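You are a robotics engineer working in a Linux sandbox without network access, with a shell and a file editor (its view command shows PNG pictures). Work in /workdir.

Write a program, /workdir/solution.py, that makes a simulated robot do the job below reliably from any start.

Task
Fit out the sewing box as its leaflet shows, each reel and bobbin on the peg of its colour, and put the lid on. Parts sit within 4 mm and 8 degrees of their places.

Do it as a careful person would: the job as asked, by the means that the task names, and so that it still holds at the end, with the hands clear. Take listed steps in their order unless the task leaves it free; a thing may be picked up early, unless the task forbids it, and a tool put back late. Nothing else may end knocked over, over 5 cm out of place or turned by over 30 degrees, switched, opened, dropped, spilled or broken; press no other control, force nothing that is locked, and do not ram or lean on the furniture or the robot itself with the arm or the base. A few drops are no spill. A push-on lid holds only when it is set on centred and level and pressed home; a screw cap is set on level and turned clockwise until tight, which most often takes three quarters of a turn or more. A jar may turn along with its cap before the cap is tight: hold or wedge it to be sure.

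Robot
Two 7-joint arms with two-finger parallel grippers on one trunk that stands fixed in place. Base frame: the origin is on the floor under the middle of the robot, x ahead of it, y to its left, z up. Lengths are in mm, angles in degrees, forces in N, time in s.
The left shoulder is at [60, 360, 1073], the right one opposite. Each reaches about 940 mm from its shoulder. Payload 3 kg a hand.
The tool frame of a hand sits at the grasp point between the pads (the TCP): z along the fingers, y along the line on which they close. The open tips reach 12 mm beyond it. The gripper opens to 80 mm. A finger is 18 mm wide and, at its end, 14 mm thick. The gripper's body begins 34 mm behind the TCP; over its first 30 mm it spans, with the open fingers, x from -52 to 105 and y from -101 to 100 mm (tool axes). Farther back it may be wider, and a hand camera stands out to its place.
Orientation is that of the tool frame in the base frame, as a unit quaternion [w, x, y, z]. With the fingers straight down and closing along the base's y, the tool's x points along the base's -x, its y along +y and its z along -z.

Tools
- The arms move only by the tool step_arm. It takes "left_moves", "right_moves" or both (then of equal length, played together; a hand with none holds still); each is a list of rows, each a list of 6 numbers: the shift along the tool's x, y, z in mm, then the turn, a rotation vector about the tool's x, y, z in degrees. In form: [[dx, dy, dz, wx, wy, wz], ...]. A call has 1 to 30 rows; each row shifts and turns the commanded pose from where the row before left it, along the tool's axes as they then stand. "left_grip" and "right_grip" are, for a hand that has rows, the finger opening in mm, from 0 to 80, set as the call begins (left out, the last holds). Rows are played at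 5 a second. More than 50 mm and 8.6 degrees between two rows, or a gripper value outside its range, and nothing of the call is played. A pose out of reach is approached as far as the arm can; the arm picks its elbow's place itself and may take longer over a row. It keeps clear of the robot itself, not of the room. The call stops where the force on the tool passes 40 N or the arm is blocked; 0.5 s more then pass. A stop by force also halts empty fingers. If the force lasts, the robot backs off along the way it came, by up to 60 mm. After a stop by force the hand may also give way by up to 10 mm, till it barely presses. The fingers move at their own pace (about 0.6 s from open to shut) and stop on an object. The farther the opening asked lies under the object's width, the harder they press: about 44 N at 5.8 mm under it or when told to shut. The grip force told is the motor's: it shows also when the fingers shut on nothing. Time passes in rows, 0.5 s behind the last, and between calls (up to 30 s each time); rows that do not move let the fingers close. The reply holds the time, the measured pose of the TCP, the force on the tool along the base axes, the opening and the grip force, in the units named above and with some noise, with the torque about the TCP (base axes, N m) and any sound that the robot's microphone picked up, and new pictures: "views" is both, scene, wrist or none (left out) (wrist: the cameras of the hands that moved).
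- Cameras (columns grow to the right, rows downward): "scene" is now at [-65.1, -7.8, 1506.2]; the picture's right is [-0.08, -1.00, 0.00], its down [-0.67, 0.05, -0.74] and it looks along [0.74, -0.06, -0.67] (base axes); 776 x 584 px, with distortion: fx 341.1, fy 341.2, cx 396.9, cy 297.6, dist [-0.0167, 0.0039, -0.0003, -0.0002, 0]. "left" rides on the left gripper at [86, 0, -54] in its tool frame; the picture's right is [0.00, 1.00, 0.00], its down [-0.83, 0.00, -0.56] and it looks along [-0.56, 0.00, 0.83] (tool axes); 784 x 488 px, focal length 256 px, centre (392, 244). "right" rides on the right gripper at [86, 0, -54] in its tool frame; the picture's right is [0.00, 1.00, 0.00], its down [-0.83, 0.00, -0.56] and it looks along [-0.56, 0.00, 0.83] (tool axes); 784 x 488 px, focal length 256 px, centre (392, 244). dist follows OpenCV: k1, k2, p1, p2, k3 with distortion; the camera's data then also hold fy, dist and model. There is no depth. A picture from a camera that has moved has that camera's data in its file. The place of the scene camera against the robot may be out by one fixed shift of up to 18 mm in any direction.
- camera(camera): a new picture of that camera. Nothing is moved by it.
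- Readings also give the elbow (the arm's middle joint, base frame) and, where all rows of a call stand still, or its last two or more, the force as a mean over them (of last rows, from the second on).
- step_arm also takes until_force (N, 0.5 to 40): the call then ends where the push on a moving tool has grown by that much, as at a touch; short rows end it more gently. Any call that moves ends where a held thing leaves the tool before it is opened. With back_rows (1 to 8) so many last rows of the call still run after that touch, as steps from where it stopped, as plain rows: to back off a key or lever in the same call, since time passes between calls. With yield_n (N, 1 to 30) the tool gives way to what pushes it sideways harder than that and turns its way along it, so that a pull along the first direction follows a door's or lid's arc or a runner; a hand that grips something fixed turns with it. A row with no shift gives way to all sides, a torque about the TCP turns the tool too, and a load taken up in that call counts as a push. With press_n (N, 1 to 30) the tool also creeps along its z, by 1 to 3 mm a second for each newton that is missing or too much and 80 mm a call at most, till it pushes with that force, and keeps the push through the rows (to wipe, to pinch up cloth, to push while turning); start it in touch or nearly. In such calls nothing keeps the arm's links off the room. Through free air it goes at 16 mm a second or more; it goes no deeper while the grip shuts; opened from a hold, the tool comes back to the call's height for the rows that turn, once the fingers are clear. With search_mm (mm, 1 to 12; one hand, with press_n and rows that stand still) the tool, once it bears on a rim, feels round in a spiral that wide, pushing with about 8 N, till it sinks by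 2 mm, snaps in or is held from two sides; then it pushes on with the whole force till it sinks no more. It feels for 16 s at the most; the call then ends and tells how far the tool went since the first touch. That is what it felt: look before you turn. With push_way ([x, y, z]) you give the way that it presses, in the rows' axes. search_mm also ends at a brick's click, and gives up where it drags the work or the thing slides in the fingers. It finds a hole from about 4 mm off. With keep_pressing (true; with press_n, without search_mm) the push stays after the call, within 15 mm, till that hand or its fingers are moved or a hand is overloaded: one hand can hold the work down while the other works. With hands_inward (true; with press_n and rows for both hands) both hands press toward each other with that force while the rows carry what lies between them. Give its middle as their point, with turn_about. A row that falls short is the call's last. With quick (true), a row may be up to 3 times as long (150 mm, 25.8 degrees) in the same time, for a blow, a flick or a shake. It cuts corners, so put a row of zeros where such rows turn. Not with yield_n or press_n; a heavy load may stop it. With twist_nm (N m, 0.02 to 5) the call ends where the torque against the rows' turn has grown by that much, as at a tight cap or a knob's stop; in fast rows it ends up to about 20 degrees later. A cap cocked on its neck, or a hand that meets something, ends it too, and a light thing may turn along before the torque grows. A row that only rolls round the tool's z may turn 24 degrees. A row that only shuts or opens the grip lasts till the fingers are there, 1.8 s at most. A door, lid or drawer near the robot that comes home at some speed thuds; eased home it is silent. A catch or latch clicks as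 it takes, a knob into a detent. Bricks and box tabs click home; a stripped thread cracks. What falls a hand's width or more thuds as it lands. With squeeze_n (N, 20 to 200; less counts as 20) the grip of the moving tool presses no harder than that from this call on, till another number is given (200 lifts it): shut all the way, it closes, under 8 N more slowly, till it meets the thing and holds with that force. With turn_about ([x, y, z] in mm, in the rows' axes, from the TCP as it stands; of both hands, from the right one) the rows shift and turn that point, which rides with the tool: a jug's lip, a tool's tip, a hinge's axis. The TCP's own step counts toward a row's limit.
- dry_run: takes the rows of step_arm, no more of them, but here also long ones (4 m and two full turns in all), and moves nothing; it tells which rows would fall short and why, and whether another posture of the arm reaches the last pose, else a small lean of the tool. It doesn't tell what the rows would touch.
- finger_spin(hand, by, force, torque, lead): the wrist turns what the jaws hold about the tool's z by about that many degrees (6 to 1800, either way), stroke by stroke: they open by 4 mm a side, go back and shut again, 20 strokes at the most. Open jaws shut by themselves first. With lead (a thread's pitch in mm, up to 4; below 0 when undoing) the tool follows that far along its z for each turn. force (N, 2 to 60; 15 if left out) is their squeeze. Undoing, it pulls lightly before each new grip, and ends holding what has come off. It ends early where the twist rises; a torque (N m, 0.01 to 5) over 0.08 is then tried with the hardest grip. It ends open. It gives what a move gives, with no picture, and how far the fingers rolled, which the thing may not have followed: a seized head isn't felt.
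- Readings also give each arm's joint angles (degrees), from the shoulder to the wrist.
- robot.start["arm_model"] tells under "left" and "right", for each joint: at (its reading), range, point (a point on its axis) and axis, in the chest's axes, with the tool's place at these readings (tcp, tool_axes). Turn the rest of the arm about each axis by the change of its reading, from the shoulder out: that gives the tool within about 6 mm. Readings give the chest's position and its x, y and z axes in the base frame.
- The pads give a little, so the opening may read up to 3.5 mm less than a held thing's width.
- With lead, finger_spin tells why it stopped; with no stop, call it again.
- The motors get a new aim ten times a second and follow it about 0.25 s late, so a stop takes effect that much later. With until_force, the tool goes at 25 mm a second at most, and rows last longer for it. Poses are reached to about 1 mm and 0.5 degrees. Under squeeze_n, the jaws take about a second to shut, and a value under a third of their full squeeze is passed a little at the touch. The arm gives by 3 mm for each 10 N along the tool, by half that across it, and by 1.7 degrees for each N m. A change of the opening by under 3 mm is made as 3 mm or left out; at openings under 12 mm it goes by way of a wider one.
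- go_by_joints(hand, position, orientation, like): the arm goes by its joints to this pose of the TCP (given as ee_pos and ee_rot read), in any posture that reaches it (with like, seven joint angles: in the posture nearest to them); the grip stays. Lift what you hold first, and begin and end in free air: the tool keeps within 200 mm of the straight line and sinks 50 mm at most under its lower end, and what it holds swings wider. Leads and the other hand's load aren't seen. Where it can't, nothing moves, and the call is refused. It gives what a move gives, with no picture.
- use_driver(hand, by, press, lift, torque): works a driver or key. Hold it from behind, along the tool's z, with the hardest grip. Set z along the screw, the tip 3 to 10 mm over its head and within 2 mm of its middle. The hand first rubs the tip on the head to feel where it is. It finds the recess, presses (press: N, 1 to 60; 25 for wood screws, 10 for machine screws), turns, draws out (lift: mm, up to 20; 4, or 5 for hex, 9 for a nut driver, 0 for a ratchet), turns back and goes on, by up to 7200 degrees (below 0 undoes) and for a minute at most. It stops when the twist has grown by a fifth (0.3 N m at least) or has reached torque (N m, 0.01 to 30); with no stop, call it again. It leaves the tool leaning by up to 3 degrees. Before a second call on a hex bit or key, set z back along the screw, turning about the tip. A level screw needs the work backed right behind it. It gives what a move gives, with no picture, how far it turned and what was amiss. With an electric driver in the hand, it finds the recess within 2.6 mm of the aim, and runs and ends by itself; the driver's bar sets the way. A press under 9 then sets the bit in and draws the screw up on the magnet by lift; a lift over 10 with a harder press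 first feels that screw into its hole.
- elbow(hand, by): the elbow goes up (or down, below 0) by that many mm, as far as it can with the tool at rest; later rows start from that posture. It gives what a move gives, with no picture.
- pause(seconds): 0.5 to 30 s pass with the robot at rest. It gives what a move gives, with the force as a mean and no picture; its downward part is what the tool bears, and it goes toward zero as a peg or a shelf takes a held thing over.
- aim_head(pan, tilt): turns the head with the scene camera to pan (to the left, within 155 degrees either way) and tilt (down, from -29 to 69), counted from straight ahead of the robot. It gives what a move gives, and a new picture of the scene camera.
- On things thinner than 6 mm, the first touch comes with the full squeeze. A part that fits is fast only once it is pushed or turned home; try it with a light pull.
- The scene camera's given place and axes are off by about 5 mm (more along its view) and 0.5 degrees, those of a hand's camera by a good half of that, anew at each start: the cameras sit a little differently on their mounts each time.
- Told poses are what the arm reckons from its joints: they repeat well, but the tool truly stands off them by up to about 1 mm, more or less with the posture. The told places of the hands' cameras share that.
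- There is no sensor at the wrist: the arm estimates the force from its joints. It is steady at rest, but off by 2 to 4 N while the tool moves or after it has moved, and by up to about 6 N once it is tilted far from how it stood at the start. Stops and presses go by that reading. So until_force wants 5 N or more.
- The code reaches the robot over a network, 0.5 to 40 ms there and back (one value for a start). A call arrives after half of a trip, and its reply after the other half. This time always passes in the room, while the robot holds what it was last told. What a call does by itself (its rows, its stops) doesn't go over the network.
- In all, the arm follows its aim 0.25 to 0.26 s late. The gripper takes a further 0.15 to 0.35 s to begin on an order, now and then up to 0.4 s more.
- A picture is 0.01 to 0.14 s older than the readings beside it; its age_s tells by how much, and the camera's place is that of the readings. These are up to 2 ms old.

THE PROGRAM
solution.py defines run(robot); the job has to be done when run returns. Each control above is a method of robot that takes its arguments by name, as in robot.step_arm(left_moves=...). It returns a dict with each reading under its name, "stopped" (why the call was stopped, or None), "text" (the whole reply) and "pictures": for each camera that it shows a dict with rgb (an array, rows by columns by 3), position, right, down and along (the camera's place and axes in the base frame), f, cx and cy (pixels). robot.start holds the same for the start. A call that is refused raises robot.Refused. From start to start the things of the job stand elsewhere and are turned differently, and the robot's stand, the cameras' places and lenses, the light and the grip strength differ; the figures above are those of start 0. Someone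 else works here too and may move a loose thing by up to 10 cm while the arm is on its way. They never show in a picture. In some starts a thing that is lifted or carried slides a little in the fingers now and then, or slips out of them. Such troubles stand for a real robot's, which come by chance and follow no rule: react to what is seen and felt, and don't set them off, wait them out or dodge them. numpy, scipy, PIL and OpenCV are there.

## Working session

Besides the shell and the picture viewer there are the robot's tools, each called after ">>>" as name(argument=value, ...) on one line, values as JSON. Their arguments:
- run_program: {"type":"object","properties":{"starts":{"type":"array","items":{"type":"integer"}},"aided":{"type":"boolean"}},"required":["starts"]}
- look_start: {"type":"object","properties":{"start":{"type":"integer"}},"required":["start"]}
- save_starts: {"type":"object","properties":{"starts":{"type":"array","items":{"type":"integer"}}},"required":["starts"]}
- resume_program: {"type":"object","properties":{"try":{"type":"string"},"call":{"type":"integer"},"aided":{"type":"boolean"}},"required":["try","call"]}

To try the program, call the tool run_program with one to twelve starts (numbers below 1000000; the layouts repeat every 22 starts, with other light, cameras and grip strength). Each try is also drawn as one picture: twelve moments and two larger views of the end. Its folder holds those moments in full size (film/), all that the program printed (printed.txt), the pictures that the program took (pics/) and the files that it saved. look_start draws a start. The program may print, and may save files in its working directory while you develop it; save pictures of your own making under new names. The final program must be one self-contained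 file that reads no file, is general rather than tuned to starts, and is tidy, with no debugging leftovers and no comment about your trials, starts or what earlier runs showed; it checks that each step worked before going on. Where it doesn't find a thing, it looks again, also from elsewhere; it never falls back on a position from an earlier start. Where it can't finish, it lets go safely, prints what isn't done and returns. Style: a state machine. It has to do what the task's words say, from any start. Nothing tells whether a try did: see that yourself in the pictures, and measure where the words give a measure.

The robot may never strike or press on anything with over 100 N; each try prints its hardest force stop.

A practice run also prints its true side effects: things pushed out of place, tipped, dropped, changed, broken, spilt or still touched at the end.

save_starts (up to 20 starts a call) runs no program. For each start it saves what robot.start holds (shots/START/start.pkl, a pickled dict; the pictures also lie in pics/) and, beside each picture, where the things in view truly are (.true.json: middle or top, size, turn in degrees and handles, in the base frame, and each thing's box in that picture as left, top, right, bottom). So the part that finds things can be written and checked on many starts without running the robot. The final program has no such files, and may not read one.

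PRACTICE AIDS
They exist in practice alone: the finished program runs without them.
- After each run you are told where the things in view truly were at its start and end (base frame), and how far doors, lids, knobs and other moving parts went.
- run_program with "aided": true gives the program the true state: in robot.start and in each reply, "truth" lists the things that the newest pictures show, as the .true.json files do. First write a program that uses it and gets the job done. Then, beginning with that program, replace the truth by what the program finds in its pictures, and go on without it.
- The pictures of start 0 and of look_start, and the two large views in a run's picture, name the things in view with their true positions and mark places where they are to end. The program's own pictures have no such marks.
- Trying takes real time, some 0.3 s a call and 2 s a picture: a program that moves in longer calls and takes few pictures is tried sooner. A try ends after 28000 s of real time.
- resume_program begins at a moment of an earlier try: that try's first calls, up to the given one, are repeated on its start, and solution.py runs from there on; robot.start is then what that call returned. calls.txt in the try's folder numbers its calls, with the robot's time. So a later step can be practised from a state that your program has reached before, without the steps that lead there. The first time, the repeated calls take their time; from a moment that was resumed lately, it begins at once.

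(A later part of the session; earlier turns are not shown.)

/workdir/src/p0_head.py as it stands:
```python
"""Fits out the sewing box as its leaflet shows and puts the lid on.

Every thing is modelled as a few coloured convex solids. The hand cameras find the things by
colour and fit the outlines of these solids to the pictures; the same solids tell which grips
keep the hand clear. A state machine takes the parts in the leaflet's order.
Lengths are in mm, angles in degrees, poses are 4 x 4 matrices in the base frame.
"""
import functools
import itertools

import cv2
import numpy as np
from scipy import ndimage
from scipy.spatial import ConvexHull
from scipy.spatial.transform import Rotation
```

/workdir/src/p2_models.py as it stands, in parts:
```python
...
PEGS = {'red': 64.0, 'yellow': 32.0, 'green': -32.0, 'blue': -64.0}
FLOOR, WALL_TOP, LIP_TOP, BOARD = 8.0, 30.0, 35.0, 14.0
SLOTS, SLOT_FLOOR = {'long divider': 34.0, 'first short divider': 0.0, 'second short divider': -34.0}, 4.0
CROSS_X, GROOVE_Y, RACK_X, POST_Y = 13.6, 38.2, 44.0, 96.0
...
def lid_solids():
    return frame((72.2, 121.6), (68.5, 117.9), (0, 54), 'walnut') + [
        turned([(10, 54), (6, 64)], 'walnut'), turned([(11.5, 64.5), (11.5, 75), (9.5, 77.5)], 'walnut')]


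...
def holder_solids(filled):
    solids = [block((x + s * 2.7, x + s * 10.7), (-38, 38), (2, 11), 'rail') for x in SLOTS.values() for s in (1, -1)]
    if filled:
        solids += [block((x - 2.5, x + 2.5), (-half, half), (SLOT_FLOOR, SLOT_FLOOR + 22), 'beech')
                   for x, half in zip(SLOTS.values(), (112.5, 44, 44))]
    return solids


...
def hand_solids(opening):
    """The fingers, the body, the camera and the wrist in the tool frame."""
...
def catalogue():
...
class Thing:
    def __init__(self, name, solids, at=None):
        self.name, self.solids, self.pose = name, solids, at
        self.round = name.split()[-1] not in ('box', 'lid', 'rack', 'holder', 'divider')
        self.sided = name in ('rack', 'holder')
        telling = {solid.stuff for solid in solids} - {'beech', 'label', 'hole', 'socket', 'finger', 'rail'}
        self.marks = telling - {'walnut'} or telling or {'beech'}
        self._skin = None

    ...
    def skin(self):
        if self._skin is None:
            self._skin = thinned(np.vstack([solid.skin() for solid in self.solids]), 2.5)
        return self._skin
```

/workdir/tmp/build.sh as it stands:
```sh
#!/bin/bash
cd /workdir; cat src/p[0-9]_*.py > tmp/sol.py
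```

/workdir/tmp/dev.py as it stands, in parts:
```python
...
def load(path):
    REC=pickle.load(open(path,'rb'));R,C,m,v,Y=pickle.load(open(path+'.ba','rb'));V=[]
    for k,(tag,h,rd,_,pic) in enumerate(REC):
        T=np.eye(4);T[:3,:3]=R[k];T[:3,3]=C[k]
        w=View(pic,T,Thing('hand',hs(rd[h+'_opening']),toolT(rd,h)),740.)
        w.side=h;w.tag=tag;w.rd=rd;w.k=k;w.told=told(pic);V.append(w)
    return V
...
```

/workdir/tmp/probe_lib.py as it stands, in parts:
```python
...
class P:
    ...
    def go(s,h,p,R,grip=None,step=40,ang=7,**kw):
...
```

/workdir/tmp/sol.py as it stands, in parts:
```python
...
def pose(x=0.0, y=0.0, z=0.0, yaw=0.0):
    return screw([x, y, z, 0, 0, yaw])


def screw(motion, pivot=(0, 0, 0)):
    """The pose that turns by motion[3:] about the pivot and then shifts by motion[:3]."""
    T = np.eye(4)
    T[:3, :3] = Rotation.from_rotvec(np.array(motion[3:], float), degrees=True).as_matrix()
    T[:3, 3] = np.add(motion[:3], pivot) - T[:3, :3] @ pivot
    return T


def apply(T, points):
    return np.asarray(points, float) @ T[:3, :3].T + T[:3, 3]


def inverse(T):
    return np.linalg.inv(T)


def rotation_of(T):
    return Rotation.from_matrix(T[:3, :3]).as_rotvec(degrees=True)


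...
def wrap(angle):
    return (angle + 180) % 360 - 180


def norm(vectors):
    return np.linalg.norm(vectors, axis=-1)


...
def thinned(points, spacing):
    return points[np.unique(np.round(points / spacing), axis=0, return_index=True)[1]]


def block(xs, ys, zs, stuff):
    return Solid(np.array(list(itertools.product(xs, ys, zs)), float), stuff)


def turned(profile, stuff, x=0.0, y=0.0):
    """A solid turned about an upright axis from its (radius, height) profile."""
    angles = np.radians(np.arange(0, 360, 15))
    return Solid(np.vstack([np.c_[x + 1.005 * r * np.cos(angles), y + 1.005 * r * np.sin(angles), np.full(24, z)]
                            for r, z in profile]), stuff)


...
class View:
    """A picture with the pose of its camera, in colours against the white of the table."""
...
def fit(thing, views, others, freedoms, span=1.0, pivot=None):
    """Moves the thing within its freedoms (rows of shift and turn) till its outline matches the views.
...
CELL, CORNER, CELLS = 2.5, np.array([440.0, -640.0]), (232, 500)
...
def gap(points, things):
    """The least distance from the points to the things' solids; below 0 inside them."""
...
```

View /workdir/tmp/a.png

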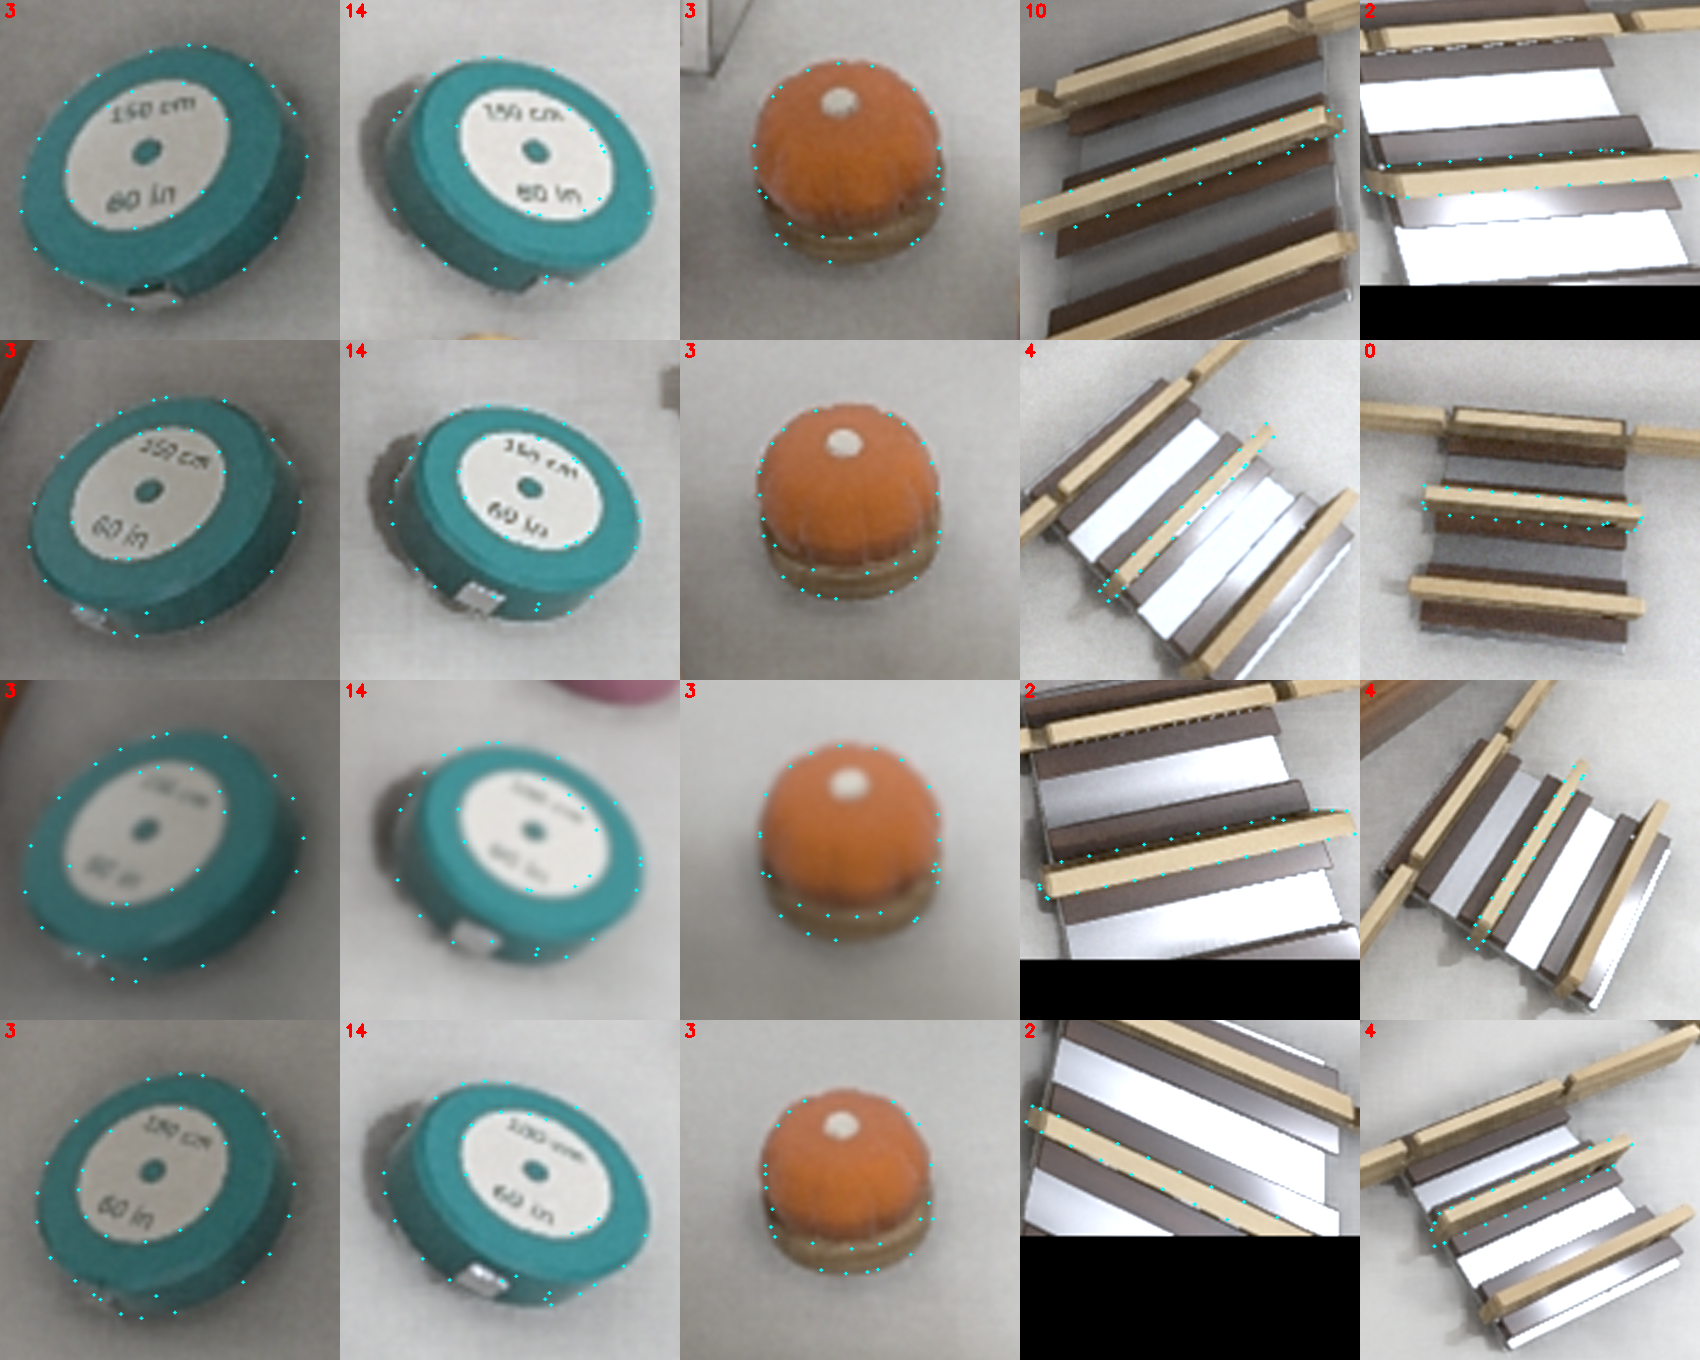

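```bash
cd /workdir && cat > src/p5_arm.py <<'E'


# ---------------------------------------------------------------- the arms

DOWN = np.diag([-1.0, 1.0, -1.0, 1.0])
STILL = [0.0] * 6
REACH = 703.0


def tool_pose(point, yaw, tilt):
    """The fingers point down and lean by the tilt toward the heading yaw; a positive tilt lowers the camera."""
    return pose(*point, yaw) @ screw([0, 0, 0, 0, -tilt, 0]) @ DOWN


def angles_of(tools):
    """The yaw and the tilt of tool poses."""
    across, way = tools[..., :3, 1], tools[..., :3, 2]
    return (np.degrees(np.arctan2(-across[..., 0], across[..., 1])),
            np.degrees(np.arctan2(way[..., 0] * across[..., 1] - way[..., 1] * across[..., 0], -way[..., 2])))


def raised(T, height):
    return pose(z=height) @ T


def camera_pose(picture):
    T = np.eye(4)
    T[:3, :3] = Rotation.from_matrix(np.array([picture['right'], picture['down'], picture['along']]).T).as_matrix()
    T[:3, 3] = picture['position']
    return T


class Arm:
    def __init__(self, robot, side):
        self.robot, self.side, self.sign = robot, side, 1 if side == 'left' else -1
        self.shoulder = np.array([60.0, 360.0 * self.sign, 1073.0])
        self.home = tool_pose((450, 420 * self.sign, 1050), 0, 0)
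        self.read(robot.start)
        self.mount = self.told_mount = inverse(self.pose) @ camera_pose(robot.start['pictures'][side])

    def read(self, reply):
        self.pose = pose(*reply[self.side + '_ee_pos'])
        self.pose[:3, :3] = Rotation.from_quat(np.roll(reply[self.side + '_ee_rot'], -1)).as_matrix()
        self.opening, self.stopped = reply[self.side + '_opening'], reply.get('stopped')

    def stretch(self, tools):
        """How far from the shoulder the wrist has to go."""
        way = tools[..., :3, 2]
        wrist = tools[..., :3, 3] - 207 * way - self.shoulder
        along = (wrist * way).sum(-1)
        return np.hypot(along, np.sqrt(norm(wrist) ** 2 - along ** 2) - 88)

    def bearing(self, points):
        offset = points - self.shoulder
        return np.degrees(np.arctan2(offset[..., 1], offset[..., 0]))

    def twist(self, tools):
        """How far the last joint has to stand from the middle of its range."""
        return wrap(angles_of(tools)[0] - self.bearing(tools[..., :3, 3]) + 45 * self.sign)

    def strain(self, tools):
        """The cost of holding these poses; infinite where the arm cannot."""
        stretch, twist = self.stretch(tools), np.abs(self.twist(tools))
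        return np.where((stretch < REACH) & (twist < 145), np.maximum(stretch - 685, 0) ** 2 / 50 + twist / 200, np.inf)

    def path(self, goal):
        """Poses from here to the goal that stay within reach and turn the wrist the way it can go."""
        ends = np.array([self.pose, goal])
        points, tilts, twists = ends[:, :3, 3], angles_of(ends)[1], self.twist(ends)
        count = int(max(norm(points[1] - points[0]) / 20, np.ptp(tilts) / 5, np.ptp(twists) / 5)) + 1
        poses = []
        for share in np.arange(1, count) / count:
            point, tilt, twist = (a + share * (b - a) for a, b in (points, tilts, twists))
            tool = tool_pose(point, twist + self.bearing(point) - 45 * self.sign, tilt)
            while self.stretch(tool) > max(REACH - 8, *self.stretch(ends)):
                tool[:2, 3] += 0.005 * (self.shoulder - point)[:2]
            poses.append(tool)
        return np.array([self.pose, *poses, goal])

    def step(self, rows, opening=None, **options):
        options[self.side + '_moves'] = rows
        if opening is not None:
            options[self.side + '_grip'] = float(np.clip(opening, 0, 80))
        reply = self.robot.step_arm(**options)
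        self.read(reply)
        return reply

    def follow(self, poses, stride=25.0, **options):
        """Goes through the poses in straight lines. Tells whether nothing stopped the arm."""
        rows, at = [], self.pose
        for goal in poses:
            turn, shift = rotation_of(inverse(at) @ goal), goal[:3, 3] - at[:3, 3]
            count = int(max(norm(shift) / stride, norm(turn) / 7)) + 1
            for k in range(count):
                axes = (at @ screw([0, 0, 0, *(turn * k / count)]))[:3, :3]
                rows.append((np.r_[shift @ axes, turn] / count).tolist())
            at = goal
        rows.append(STILL)
        for first in range(0, len(rows), 30):
            self.step(rows[first:first + 30], **options)
            if self.stopped:
                return False
        return True

    def settle(self, goal, **options):
        """Goes to a near pose and takes up what is left of the way."""
        for _ in range(3):
            if not self.follow([goal], 10, **options):
                return False
            miss = inverse(goal) @ self.pose
            if norm(miss[:3, 3]) < 0.25 and norm(rotation_of(miss)) < 0.12:
                break
        return True

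    def grip(self, opening):
        self.step([STILL] * 5, opening)

    def look(self, table):
        picture = self.step([STILL], views='wrist')['pictures'][self.side]
        self.pose[:3, :3] = camera_pose(picture)[:3, :3] @ self.told_mount[:3, :3].T
        hand = Thing('hand', hand_solids(round(self.opening)), self.pose.copy())
        return View(picture, self.pose @ self.mount, hand, table)

    def calibrate(self, views):
        """Finds how the camera sits on the hand from the open fingers in its views, and corrects these."""
        hand = Thing('hand', hand_solids(80), pose(z=5000))
        copies = [copy.copy(view) for view in views]
        for view in copies:
            view.camera, view.hand = hand.pose @ self.mount, hand
        if fit(hand, copies, [], np.diag([3, 3, 3, 0.2, 0.2, 0.2]), 1.5, copies[0].camera[:3, 3]) > 0.3:
            self.mount = inverse(hand.pose) @ copies[0].camera
        for view in views:
            view.camera = view.hand.pose @ self.mount
E
cat > src/p6_planning.py <<'E'


# ---------------------------------------------------------------- choosing grips

@dataclasses.dataclass
class Step:
    """A step of the leaflet: where the part belongs and how it may be held."""
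    receiver: str
    seat: np.ndarray          # the part's pose on the receiver
    entry: float              # how far over its seat the part meets the receiver
    fall: float               # how far over its seat it may be let go
    width: float              # between the fingers
    heights: tuple            # of the grip over the part's foot, the best first
    symmetry: int = 10        # the least turn that leaves the part as it was
    headings: tuple = (0,)    # of the hand on the part
    offsets: tuple = (0,)     # of the grip along the part

    def holds(self):
        """The tool poses in the part's frame, and what each costs."""
        choices = np.array(list(itertools.product(self.offsets, self.heights, self.headings, range(-45, 31, 5))), float)
        offset, height, _, tilt = choices.T
        costs = 0.04 * np.abs(offset) + 0.3 * np.abs(height - self.heights[0]) + ((tilt + 8) / 22) ** 2
        return np.array([tool_pose((0, y, z), yaw, tilt) for y, z, yaw, tilt in choices]), costs

    def variants(self, T):
        return np.array([T @ pose(yaw=yaw) for yaw in range(0, 360, self.symmetry)])


def leaflet():
    anyhow, along, depth = tuple(range(0, 360, 10)), (90, -90), LIP_TOP - FLOOR
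    steps = {'long divider': Step('box', pose(CROSS_X, 0, FLOOR), depth, 0, 5, (22, 25), 180, along,
                                  tuple(range(-90, 91, 15)))}
    for name, y in (('first short divider', GROOVE_Y), ('second short divider', -GROOVE_Y)):
        steps[name] = Step('box', pose(-19.7, y, FLOOR, 90), depth, 0, 5, (22, 25), 360, along, (-20, -10, 0, 10, 20))
    steps['rack'] = Step('box', pose(RACK_X, 0, FLOOR), depth, 0, 16, (53, 57), 360, anyhow)
    for colour, y in PEGS.items():
        steps[colour + ' reel'] = Step('rack', pose(0, y, BOARD), 52, 28, 24, (28, 32, 36))
    for colour, y in PEGS.items():
        steps[colour + ' bobbin'] = Step('rack', pose(0, y, BOARD + 36), 16, 6, 19.5, (14, 15.5, 17))
    steps['needle case'] = Step('rack', pose(0, -POST_Y, BOARD - SOCKET), SOCKET, 2, 16, (42, 47, 52))
    steps['thimble'] = Step('rack', pose(0, POST_Y, 27), 14, 8, 18, (15, 17, 19))
    steps['pincushion'] = Step('box', pose(-26.5, 77, FLOOR), depth, 18, 53, (28, 31))
    steps['tape measure'] = Step('box', pose(-26.5, 0, FLOOR), depth, 18, 52, (24, 21), 360, anyhow)
    steps['button tin'] = Step('box', pose(-26.5, -77, FLOOR), depth, 18, 54, (29, 26))
    steps['lid'] = Step('box', pose(0, 0, WALL_TOP), 5, 0, 23, (71, 74), 180, anyhow)
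    return steps


SLACK = 10.0
MARGINS = {1.5: 9.0, 3.0: 3.0, 6.0: 0.0}


@functools.cache
def hand_skin(opening):
    """Points on the hand in the tool frame, its body taken a little larger than it is."""
    points = np.vstack([solid.skin(4.0) for solid in hand_solids(opening)[:-1]])
    points[points[:, 2] < -30, 2] += 3
    return thinned(points, 3.0)


def relief(things, table, margin):
    """A map, in cells of 1 mm, of the height that keeps the margin from all of the things."""
    heights = np.full(np.multiply(CELLS, CELL).astype(int), table + 1.5, np.float32)
    hulls = [apply(thing.pose, solid.corners) for thing in things for solid in thing.solids]
    for corners in sorted(hulls, key=lambda corners: corners[:, 2].max()):
        outline = cv2.convexHull(np.rint((corners[:, 1::-1] - CORNER[::-1]) * 16).astype(np.int32))
        cv2.fillConvexPoly(heights, outline, float(max(corners[:, 2].max(), table) + max(margin, 1.5)), shift=4)
    size = 2 * int(margin) + 1
    return cv2.dilate(heights, cv2.getStructuringElement(cv2.MORPH_ELLIPSE, (size, size)))


def rise_needed(heights, tools, points):
    """How much higher than each of the tool poses the points ride clear of a relief."""
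    rises = []
    for tool in tools:
        spots = apply(tool, points)
        cells = np.clip(np.rint(spots[:, :2] - CORNER).astype(int), 0, np.array(heights.shape) - 1)
        rises.append((heights[cells[:, 0], cells[:, 1]] - spots[:, 2]).max())
    return np.array(rises)


def rate_poses(tools, arms, reliefs, points, fall=0.0):
    """For tool poses reached from above: the cost for each arm, and how far short of each the hand has to stop."""
    flat = tools.reshape(-1, 4, 4)
    strains = np.array([arm.strain(flat) for arm in arms])
    costs, rises = np.full(len(flat), np.inf), np.zeros(len(flat))
    left = np.flatnonzero(np.isfinite(strains.min(0)) & (np.abs(flat[:, 2, 1]) < 0.25))
    for margin, heights in reliefs.items():
        rise = np.maximum(rise_needed(heights, flat[left], points), 0)
        left, rise = left[rise <= fall], rise[rise <= fall]
        cost = MARGINS[margin] + 0.25 * rise
        better = cost < costs[left]
        costs[left[better]], rises[left[better]] = cost[better], rise[better]
    return (strains + costs).reshape(-1, *tools.shape[:-2]), rises.reshape(tools.shape[:-2])


@dataclasses.dataclass
class Plan:
    cost: float
    arm: Arm
    start: np.ndarray         # the part's pose now and where it is to go, each turned to suit the grip
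    goal: np.ndarray
    hold: np.ndarray          # the tool's pose in the part's frame
    fall: float


def plan_move(part, step, goal, others, arms, table):
    """The cheapest way to take the part and set it at the goal with a hand clear of all else, or None."""
    holds, hold_costs = step.holds()
    starts, goals = step.variants(part.pose), step.variants(goal)
    points = hand_skin(round(step.width + SLACK))
    reliefs = {margin: relief(others, table, margin) for margin in MARGINS}
    place_costs, rises = rate_poses(goals[:, None] @ holds, arms, reliefs, points, step.fall)
    reliefs[min(MARGINS)] = relief(others + [part], table, min(MARGINS))
    pick_costs, _ = rate_poses(starts[:, None] @ holds, arms, reliefs, points)
    totals = pick_costs.min(1) + place_costs.min(1) + hold_costs
    arm, hold = np.unravel_index(totals.argmin(), totals.shape)
    if np.isinf(totals[arm, hold]):
        return None
    start, end = pick_costs[arm, :, hold].argmin(), place_costs[arm, :, hold].argmin()
    return Plan(totals[arm, hold], arms[arm], starts[start], goals[end], holds[hold], rises[end, hold])
E
python - <<'E'
p='/workdir/src/p0_head.py';s=open(p).read()
s=s.replace("import functools\n","import copy\nimport dataclasses\nimport functools\n")
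open(p,'w').write(s)
p='/workdir/src/p2_models.py';s=open(p).read()
s=s.replace("FLOOR, WALL_TOP, LIP_TOP, BOARD = 8.0, 30.0, 35.0, 14.0","FLOOR, WALL_TOP, LIP_TOP, BOARD, SOCKET = 8.0, 30.0, 35.0, 14.0, 10.0")
s=s.replace("""(0, 54), 'walnut') + [
        turned(""","""(0, 54), 'walnut') + [
        block((-70, 70), (-120, 120), (51, 54), 'body'),
        turned(""")
s=s.replace("telling = {solid.stuff for solid in solids} - {'beech', 'label', 'hole', 'socket', 'finger', 'rail'}","telling = {solid.stuff for solid in solids} - {'beech', 'label', 'hole', 'socket', 'finger', 'rail', 'body'}")
open(p,'w').write(s)
E
tmp/build.sh
cat > tmp/plansim.py <<'E'
from dev import *
C=catalogue();L=leaflet()
class R: start=None
def arms():
    st=pickle.load(open('/workdir/shots/0/start.pkl','rb'));r=R();r.start=st
    return [Arm(r,'left'),Arm(r,'right')]
A=arms()
def free(T,placed):
    b=T['box'];oth=[t for n,t in T.items() if n not in placed]
    for d in range(0,41):
        if gap(apply(pose(-d-1)@b.pose,b.skin()),oth)<7: return d
    return 40
for s in map(int,sys.argv[1:]):
    P=pickle.load(open(f'/workdir/tmp/det{s}.pkl','rb'));T={n:Thing(n,C[n],p) for n,p in P.items()};T['holder'].solids=holder_solids(False)
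    placed=['box'];pulled=0;out=[];t0=time.time()
    for n,st in L.items():
        if pulled<36:
            d=min(free(T,placed),40-pulled)
            if d>=5:
                pulled+=d;out.append(f'PULL{d}')
                for m in placed: T[m].pose=pose(-d)@T[m].pose
        goal=T[st.receiver].pose@st.seat
        p=plan_move(T[n],st,goal,[t for m,t in T.items() if m!=n],A,740.)
        nm=''.join(w[0] for w in n.split())
        if p is None: out.append(nm+':NONE')
        else: out.append(f"{nm}:{p.arm.side[0]}{p.cost:.0f}/{angles_of(p.goal@p.hold)[1]:.0f}"+(f"^{p.fall:.0f}" if p.fall>0 else ''))
        T[n].pose=goal;placed.append(n)
    print(s,round(time.time()-t0),' '.join(out),flush=True)
E
cd tmp; export OMP_NUM_THREADS=1; (python plansim.py 0 1 2 3 4 5 6 7 8 9 10 > d1.log 2>&1 & python plansim.py 11 12 13 14 15 16 17 18 19 20 21 > d2.log 2>&1; wait); cat d1.log d2.log
```

```text
0 13 PULL16 ld:r14/20 PULL24 fsd:l2/0 ssd:l6/5 r:r2/20 rr:r10/30^7 yr:l6/25^6 gr:r3/20^7 br:r3/15^5 rb:l3/15^4 yb:r7/30^4 gb:r3/15^4 bb:r3/15^4 nc:r1/10^0 t:NONE p:r7/-30^17 tm:r5/0^16 bt:r8/-25^16 l:l1/10
1 13 PULL33 ld:l8/-0 fsd:l2/0 ssd:l6/10 r:r2/25 PULL7 rr:r10/30^7 yr:l5/25^10 gr:r3/20^7 br:r3/15^5 rb:l3/15^4 yb:r7/30^4 gb:r3/20^3 bb:r3/15^4 nc:r1/10^0 t:NONE p:r11/-45^17 tm:r5/0^16 bt:r9/-30^16 l:l1/-15
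2 12 PULL26 ld:l6/15 fsd:l5/5 ssd:l5/-20 r:r3/25 rr:r12/-40^25 yr:l7/30^14 gr:r5/25^10 br:r4/25^6 rb:l6/-35^4 yb:r9/30^4 gb:r7/25^4 PULL14 bb:r3/10^4 nc:r1/10^0 t:NONE p:r6/10^15 tm:r8/0^18 bt:r9/-30^16 l:l1/-20
3 12 PULL38 ld:l8/5 fsd:l5/0 ssd:l5/-15 r:r2/20 rr:r11/30^7 yr:r9/30^24 gr:r3/20^7 br:r3/20^5 rb:l3/15^4 yb:l4/20^3 gb:r3/20^3 bb:r3/15^4 nc:r1/10^0 t:NONE p:r9/-40^17 tm:r5/0^16 bt:r9/-30^16 l:l1/10
4 12 PULL31 ld:l6/10 fsd:l5/5 ssd:l6/15 r:r3/25 rr:r12/-40^25 yr:l6/25^13 PULL9 gr:r3/20^7 br:r3/15^5 rb:l3/15^4 yb:r7/30^4 gb:r3/15^4 bb:r3/15^4 nc:r1/10^0 t:l3/20^1 p:r10/-45^17 tm:r5/5^17 bt:NONE l:l1/-15
5 12 PULL40 ld:l8/5 fsd:l5/0 ssd:l6/10 r:r2/20 rr:r10/30^7 yr:l6/25^10 gr:r3/20^7 br:r3/15^5 rb:l4/-30^3 yb:r7/30^4 gb:r3/20^3 bb:r3/15^4 nc:r1/10^0 t:NONE p:r6/-15^16 tm:r5/0^16 bt:r9/-25^16 l:l1/10
6 11 PULL10 ld:NONE fsd:l6/0 ssd:l6/15 r:r6/30 PULL30 rr:r10/30^7 yr:l5/25^10 gr:r3/20^7 br:r3/15^5 rb:l4/20^3 yb:r7/30^4 gb:r3/15^4 bb:r3/15^4 nc:r1/10^0 t:NONE p:r7/-30^17 tm:r5/0^16 bt:r6/-15^18 l:l1/10
7 10 PULL38 ld:l6/0 fsd:l2/0 ssd:l5/-15 r:r2/20 rr:r11/30^7 yr:l6/25^13 gr:r3/20^7 br:r3/20^5 rb:l4/-30^3 yb:r7/30^1 gb:r3/20^3 bb:r3/15^4 nc:r1/10^0 t:NONE p:r7/-25^17 tm:r5/0^16 bt:r13/-40^16 l:l1/10
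8 9 PULL40 ld:l4/15 fsd:l2/0 ssd:l6/5 r:r2/20 rr:r10/30^7 yr:l5/25^6 gr:r3/20^7 br:r3/15^5 rb:l3/15^4 yb:l6/30^4 gb:r3/15^4 bb:r3/15^4 nc:r1/10^0 t:NONE p:r6/-15^16 tm:r5/0^16 bt:r9/-30^16 l:l2/-30
9 10 PULL40 ld:r4/15 fsd:l2/0 ssd:l5/-15 r:r2/20 rr:l2/15^5 yr:l5/25^10 gr:r3/20^7 br:r3/15^5 rb:r6/30^5 yb:r6/30^4 gb:r3/15^4 bb:r3/15^4 nc:r1/10^0 t:NONE p:NONE tm:r5/0^16 bt:r9/-30^16 l:l1/10
10 10 PULL39 ld:r8/5 fsd:l5/0 ssd:l5/-15 r:r2/20 rr:r10/30^7 yr:l5/25^10 gr:r3/20^7 br:r3/15^5 rb:l4/-35^4 yb:r7/30^4 gb:r3/20^3 bb:r3/15^4 nc:r1/10^0 t:NONE p:r7/-30^17 tm:r5/0^16 bt:r10/-35^16 l:l1/10
11 13 PULL40 ld:l6/-0 fsd:l2/0 ssd:l5/-15 r:r2/20 rr:r10/30^7 yr:l5/25^2 gr:r3/20^7 br:r3/15^5 rb:l3/-30^3 yb:r7/30^4 gb:r3/15^4 bb:r3/15^4 nc:r1/10^0 t:NONE p:r6/-15^16 tm:r5/0^16 bt:r12/-40^16 l:l1/10
12 14 PULL24 ld:r5/15 fsd:l2/0 ssd:l5/-20 r:r3/30 PULL16 rr:r10/30^7 yr:l5/25^10 gr:r4/20^7 br:r3/15^5 rb:l3/-30^3 yb:r7/30^4 gb:r3/15^4 bb:r3/15^4 nc:r1/10^0 t:NONE p:r6/-20^16 tm:r5/0^16 bt:r9/-30^16 l:l1/10
13 13 PULL24 ld:l7/10 fsd:l5/5 ssd:l6/15 r:r3/25 PULL16 rr:r10/30^7 yr:l5/25^10 gr:r4/20^7 br:r3/15^5 rb:r6/30^5 yb:l4/20^3 gb:r3/15^4 bb:r3/15^4 nc:r1/10^0 t:NONE p:r6/-20^16 tm:r5/0^16 bt:r8/-20^15 l:l1/10
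14 13 PULL29 ld:l6/10 fsd:l5/0 ssd:l6/10 r:r3/25 PULL11 rr:r10/30^7 yr:l5/25^10 gr:r3/20^7 br:r3/15^5 rb:l3/15^4 yb:r7/30^4 gb:r3/20^3 bb:r3/15^4 nc:r1/10^0 t:NONE p:r6/-15^16 tm:r5/0^16 bt:r9/-30^16 l:l1/-10
15 12 PULL8 ld:r7/15 fsd:l7/20 ssd:r5/-5 r:r2/20 PULL32 rr:r3/15^5 yr:r2/15^5 gr:r1/5^4 br:r1/0^3 rb:r3/15^4 yb:r3/10^4 gb:r2/5^3 bb:r2/-5^3 nc:r0/-5 t:r8/20^3 p:r6/-15^16 tm:r5/0^16 bt:r14/-45^16 l:l2/-30
16 12 PULL34 ld:l5/10 fsd:l2/0 ssd:l6/15 r:r2/20 rr:r11/-35^25 yr:l6/25^13 PULL6 gr:r3/20^7 br:r3/15^5 rb:l4/-35^4 yb:r7/30^4 gb:r4/15^4 bb:r3/15^4 nc:r1/10^0 t:l13/20^1 p:r6/10^15 tm:r5/0^16 bt:r11/-40^16 l:l1/10
17 11 PULL33 ld:l8/0 fsd:l2/0 ssd:l9/5 r:r3/25 PULL7 rr:r10/30^7 yr:r8/30^2 gr:r3/20^7 br:r3/15^5 rb:l3/15^4 yb:r7/30^4 gb:r3/15^4 bb:r3/15^4 nc:r1/10^0 t:l6/25^2 p:r6/-20^16 tm:r5/0^16 bt:r8/-25^16 l:l1/10
18 9 PULL40 ld:l6/0 fsd:l1/0 ssd:l6/5 r:r2/20 rr:r10/30^7 yr:l5/25^10 gr:r3/20^7 br:r3/15^5 rb:l3/15^4 yb:r6/30^4 gb:r3/15^4 bb:r3/15^4 nc:r1/10^0 t:NONE p:r6/-15^16 tm:r5/0^16 bt:r9/-30^16 l:l1/10
19 9 PULL40 ld:l4/10 fsd:l1/0 ssd:l5/5 r:r2/20 rr:r10/30^7 yr:l5/25^10 gr:r3/20^7 br:r3/15^5 rb:l3/15^4 yb:l7/30^4 gb:r3/15^4 bb:r3/15^4 nc:r1/10^0 t:NONE p:r6/-20^16 tm:r5/0^16 bt:NONE l:l1/10
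20 9 PULL11 ld:NONE fsd:l2/0 ssd:l6/15 r:r5/30 PULL23 rr:r12/-35^27 yr:l6/25^13 gr:r4/20^7 br:r3/20^5 rb:r13/25^1 PULL6 yb:l4/20^3 gb:r3/15^4 bb:r3/15^4 nc:r1/10^0 t:NONE p:r8/-35^17 tm:r5/0^16 bt:r8/-25^16 l:l1/10
21 9 PULL40 ld:r4/15 fsd:l2/0 ssd:l5/-15 r:r2/20 rr:r10/30^7 yr:l5/25^10 gr:r3/20^7 br:r3/15^5 rb:r6/30^5 yb:r6/30^4 gb:r3/15^4 bb:r3/15^4 nc:r1/10^0 t:NONE p:NONE tm:r5/0^16 bt:r10/-35^16 l:l1/10
```

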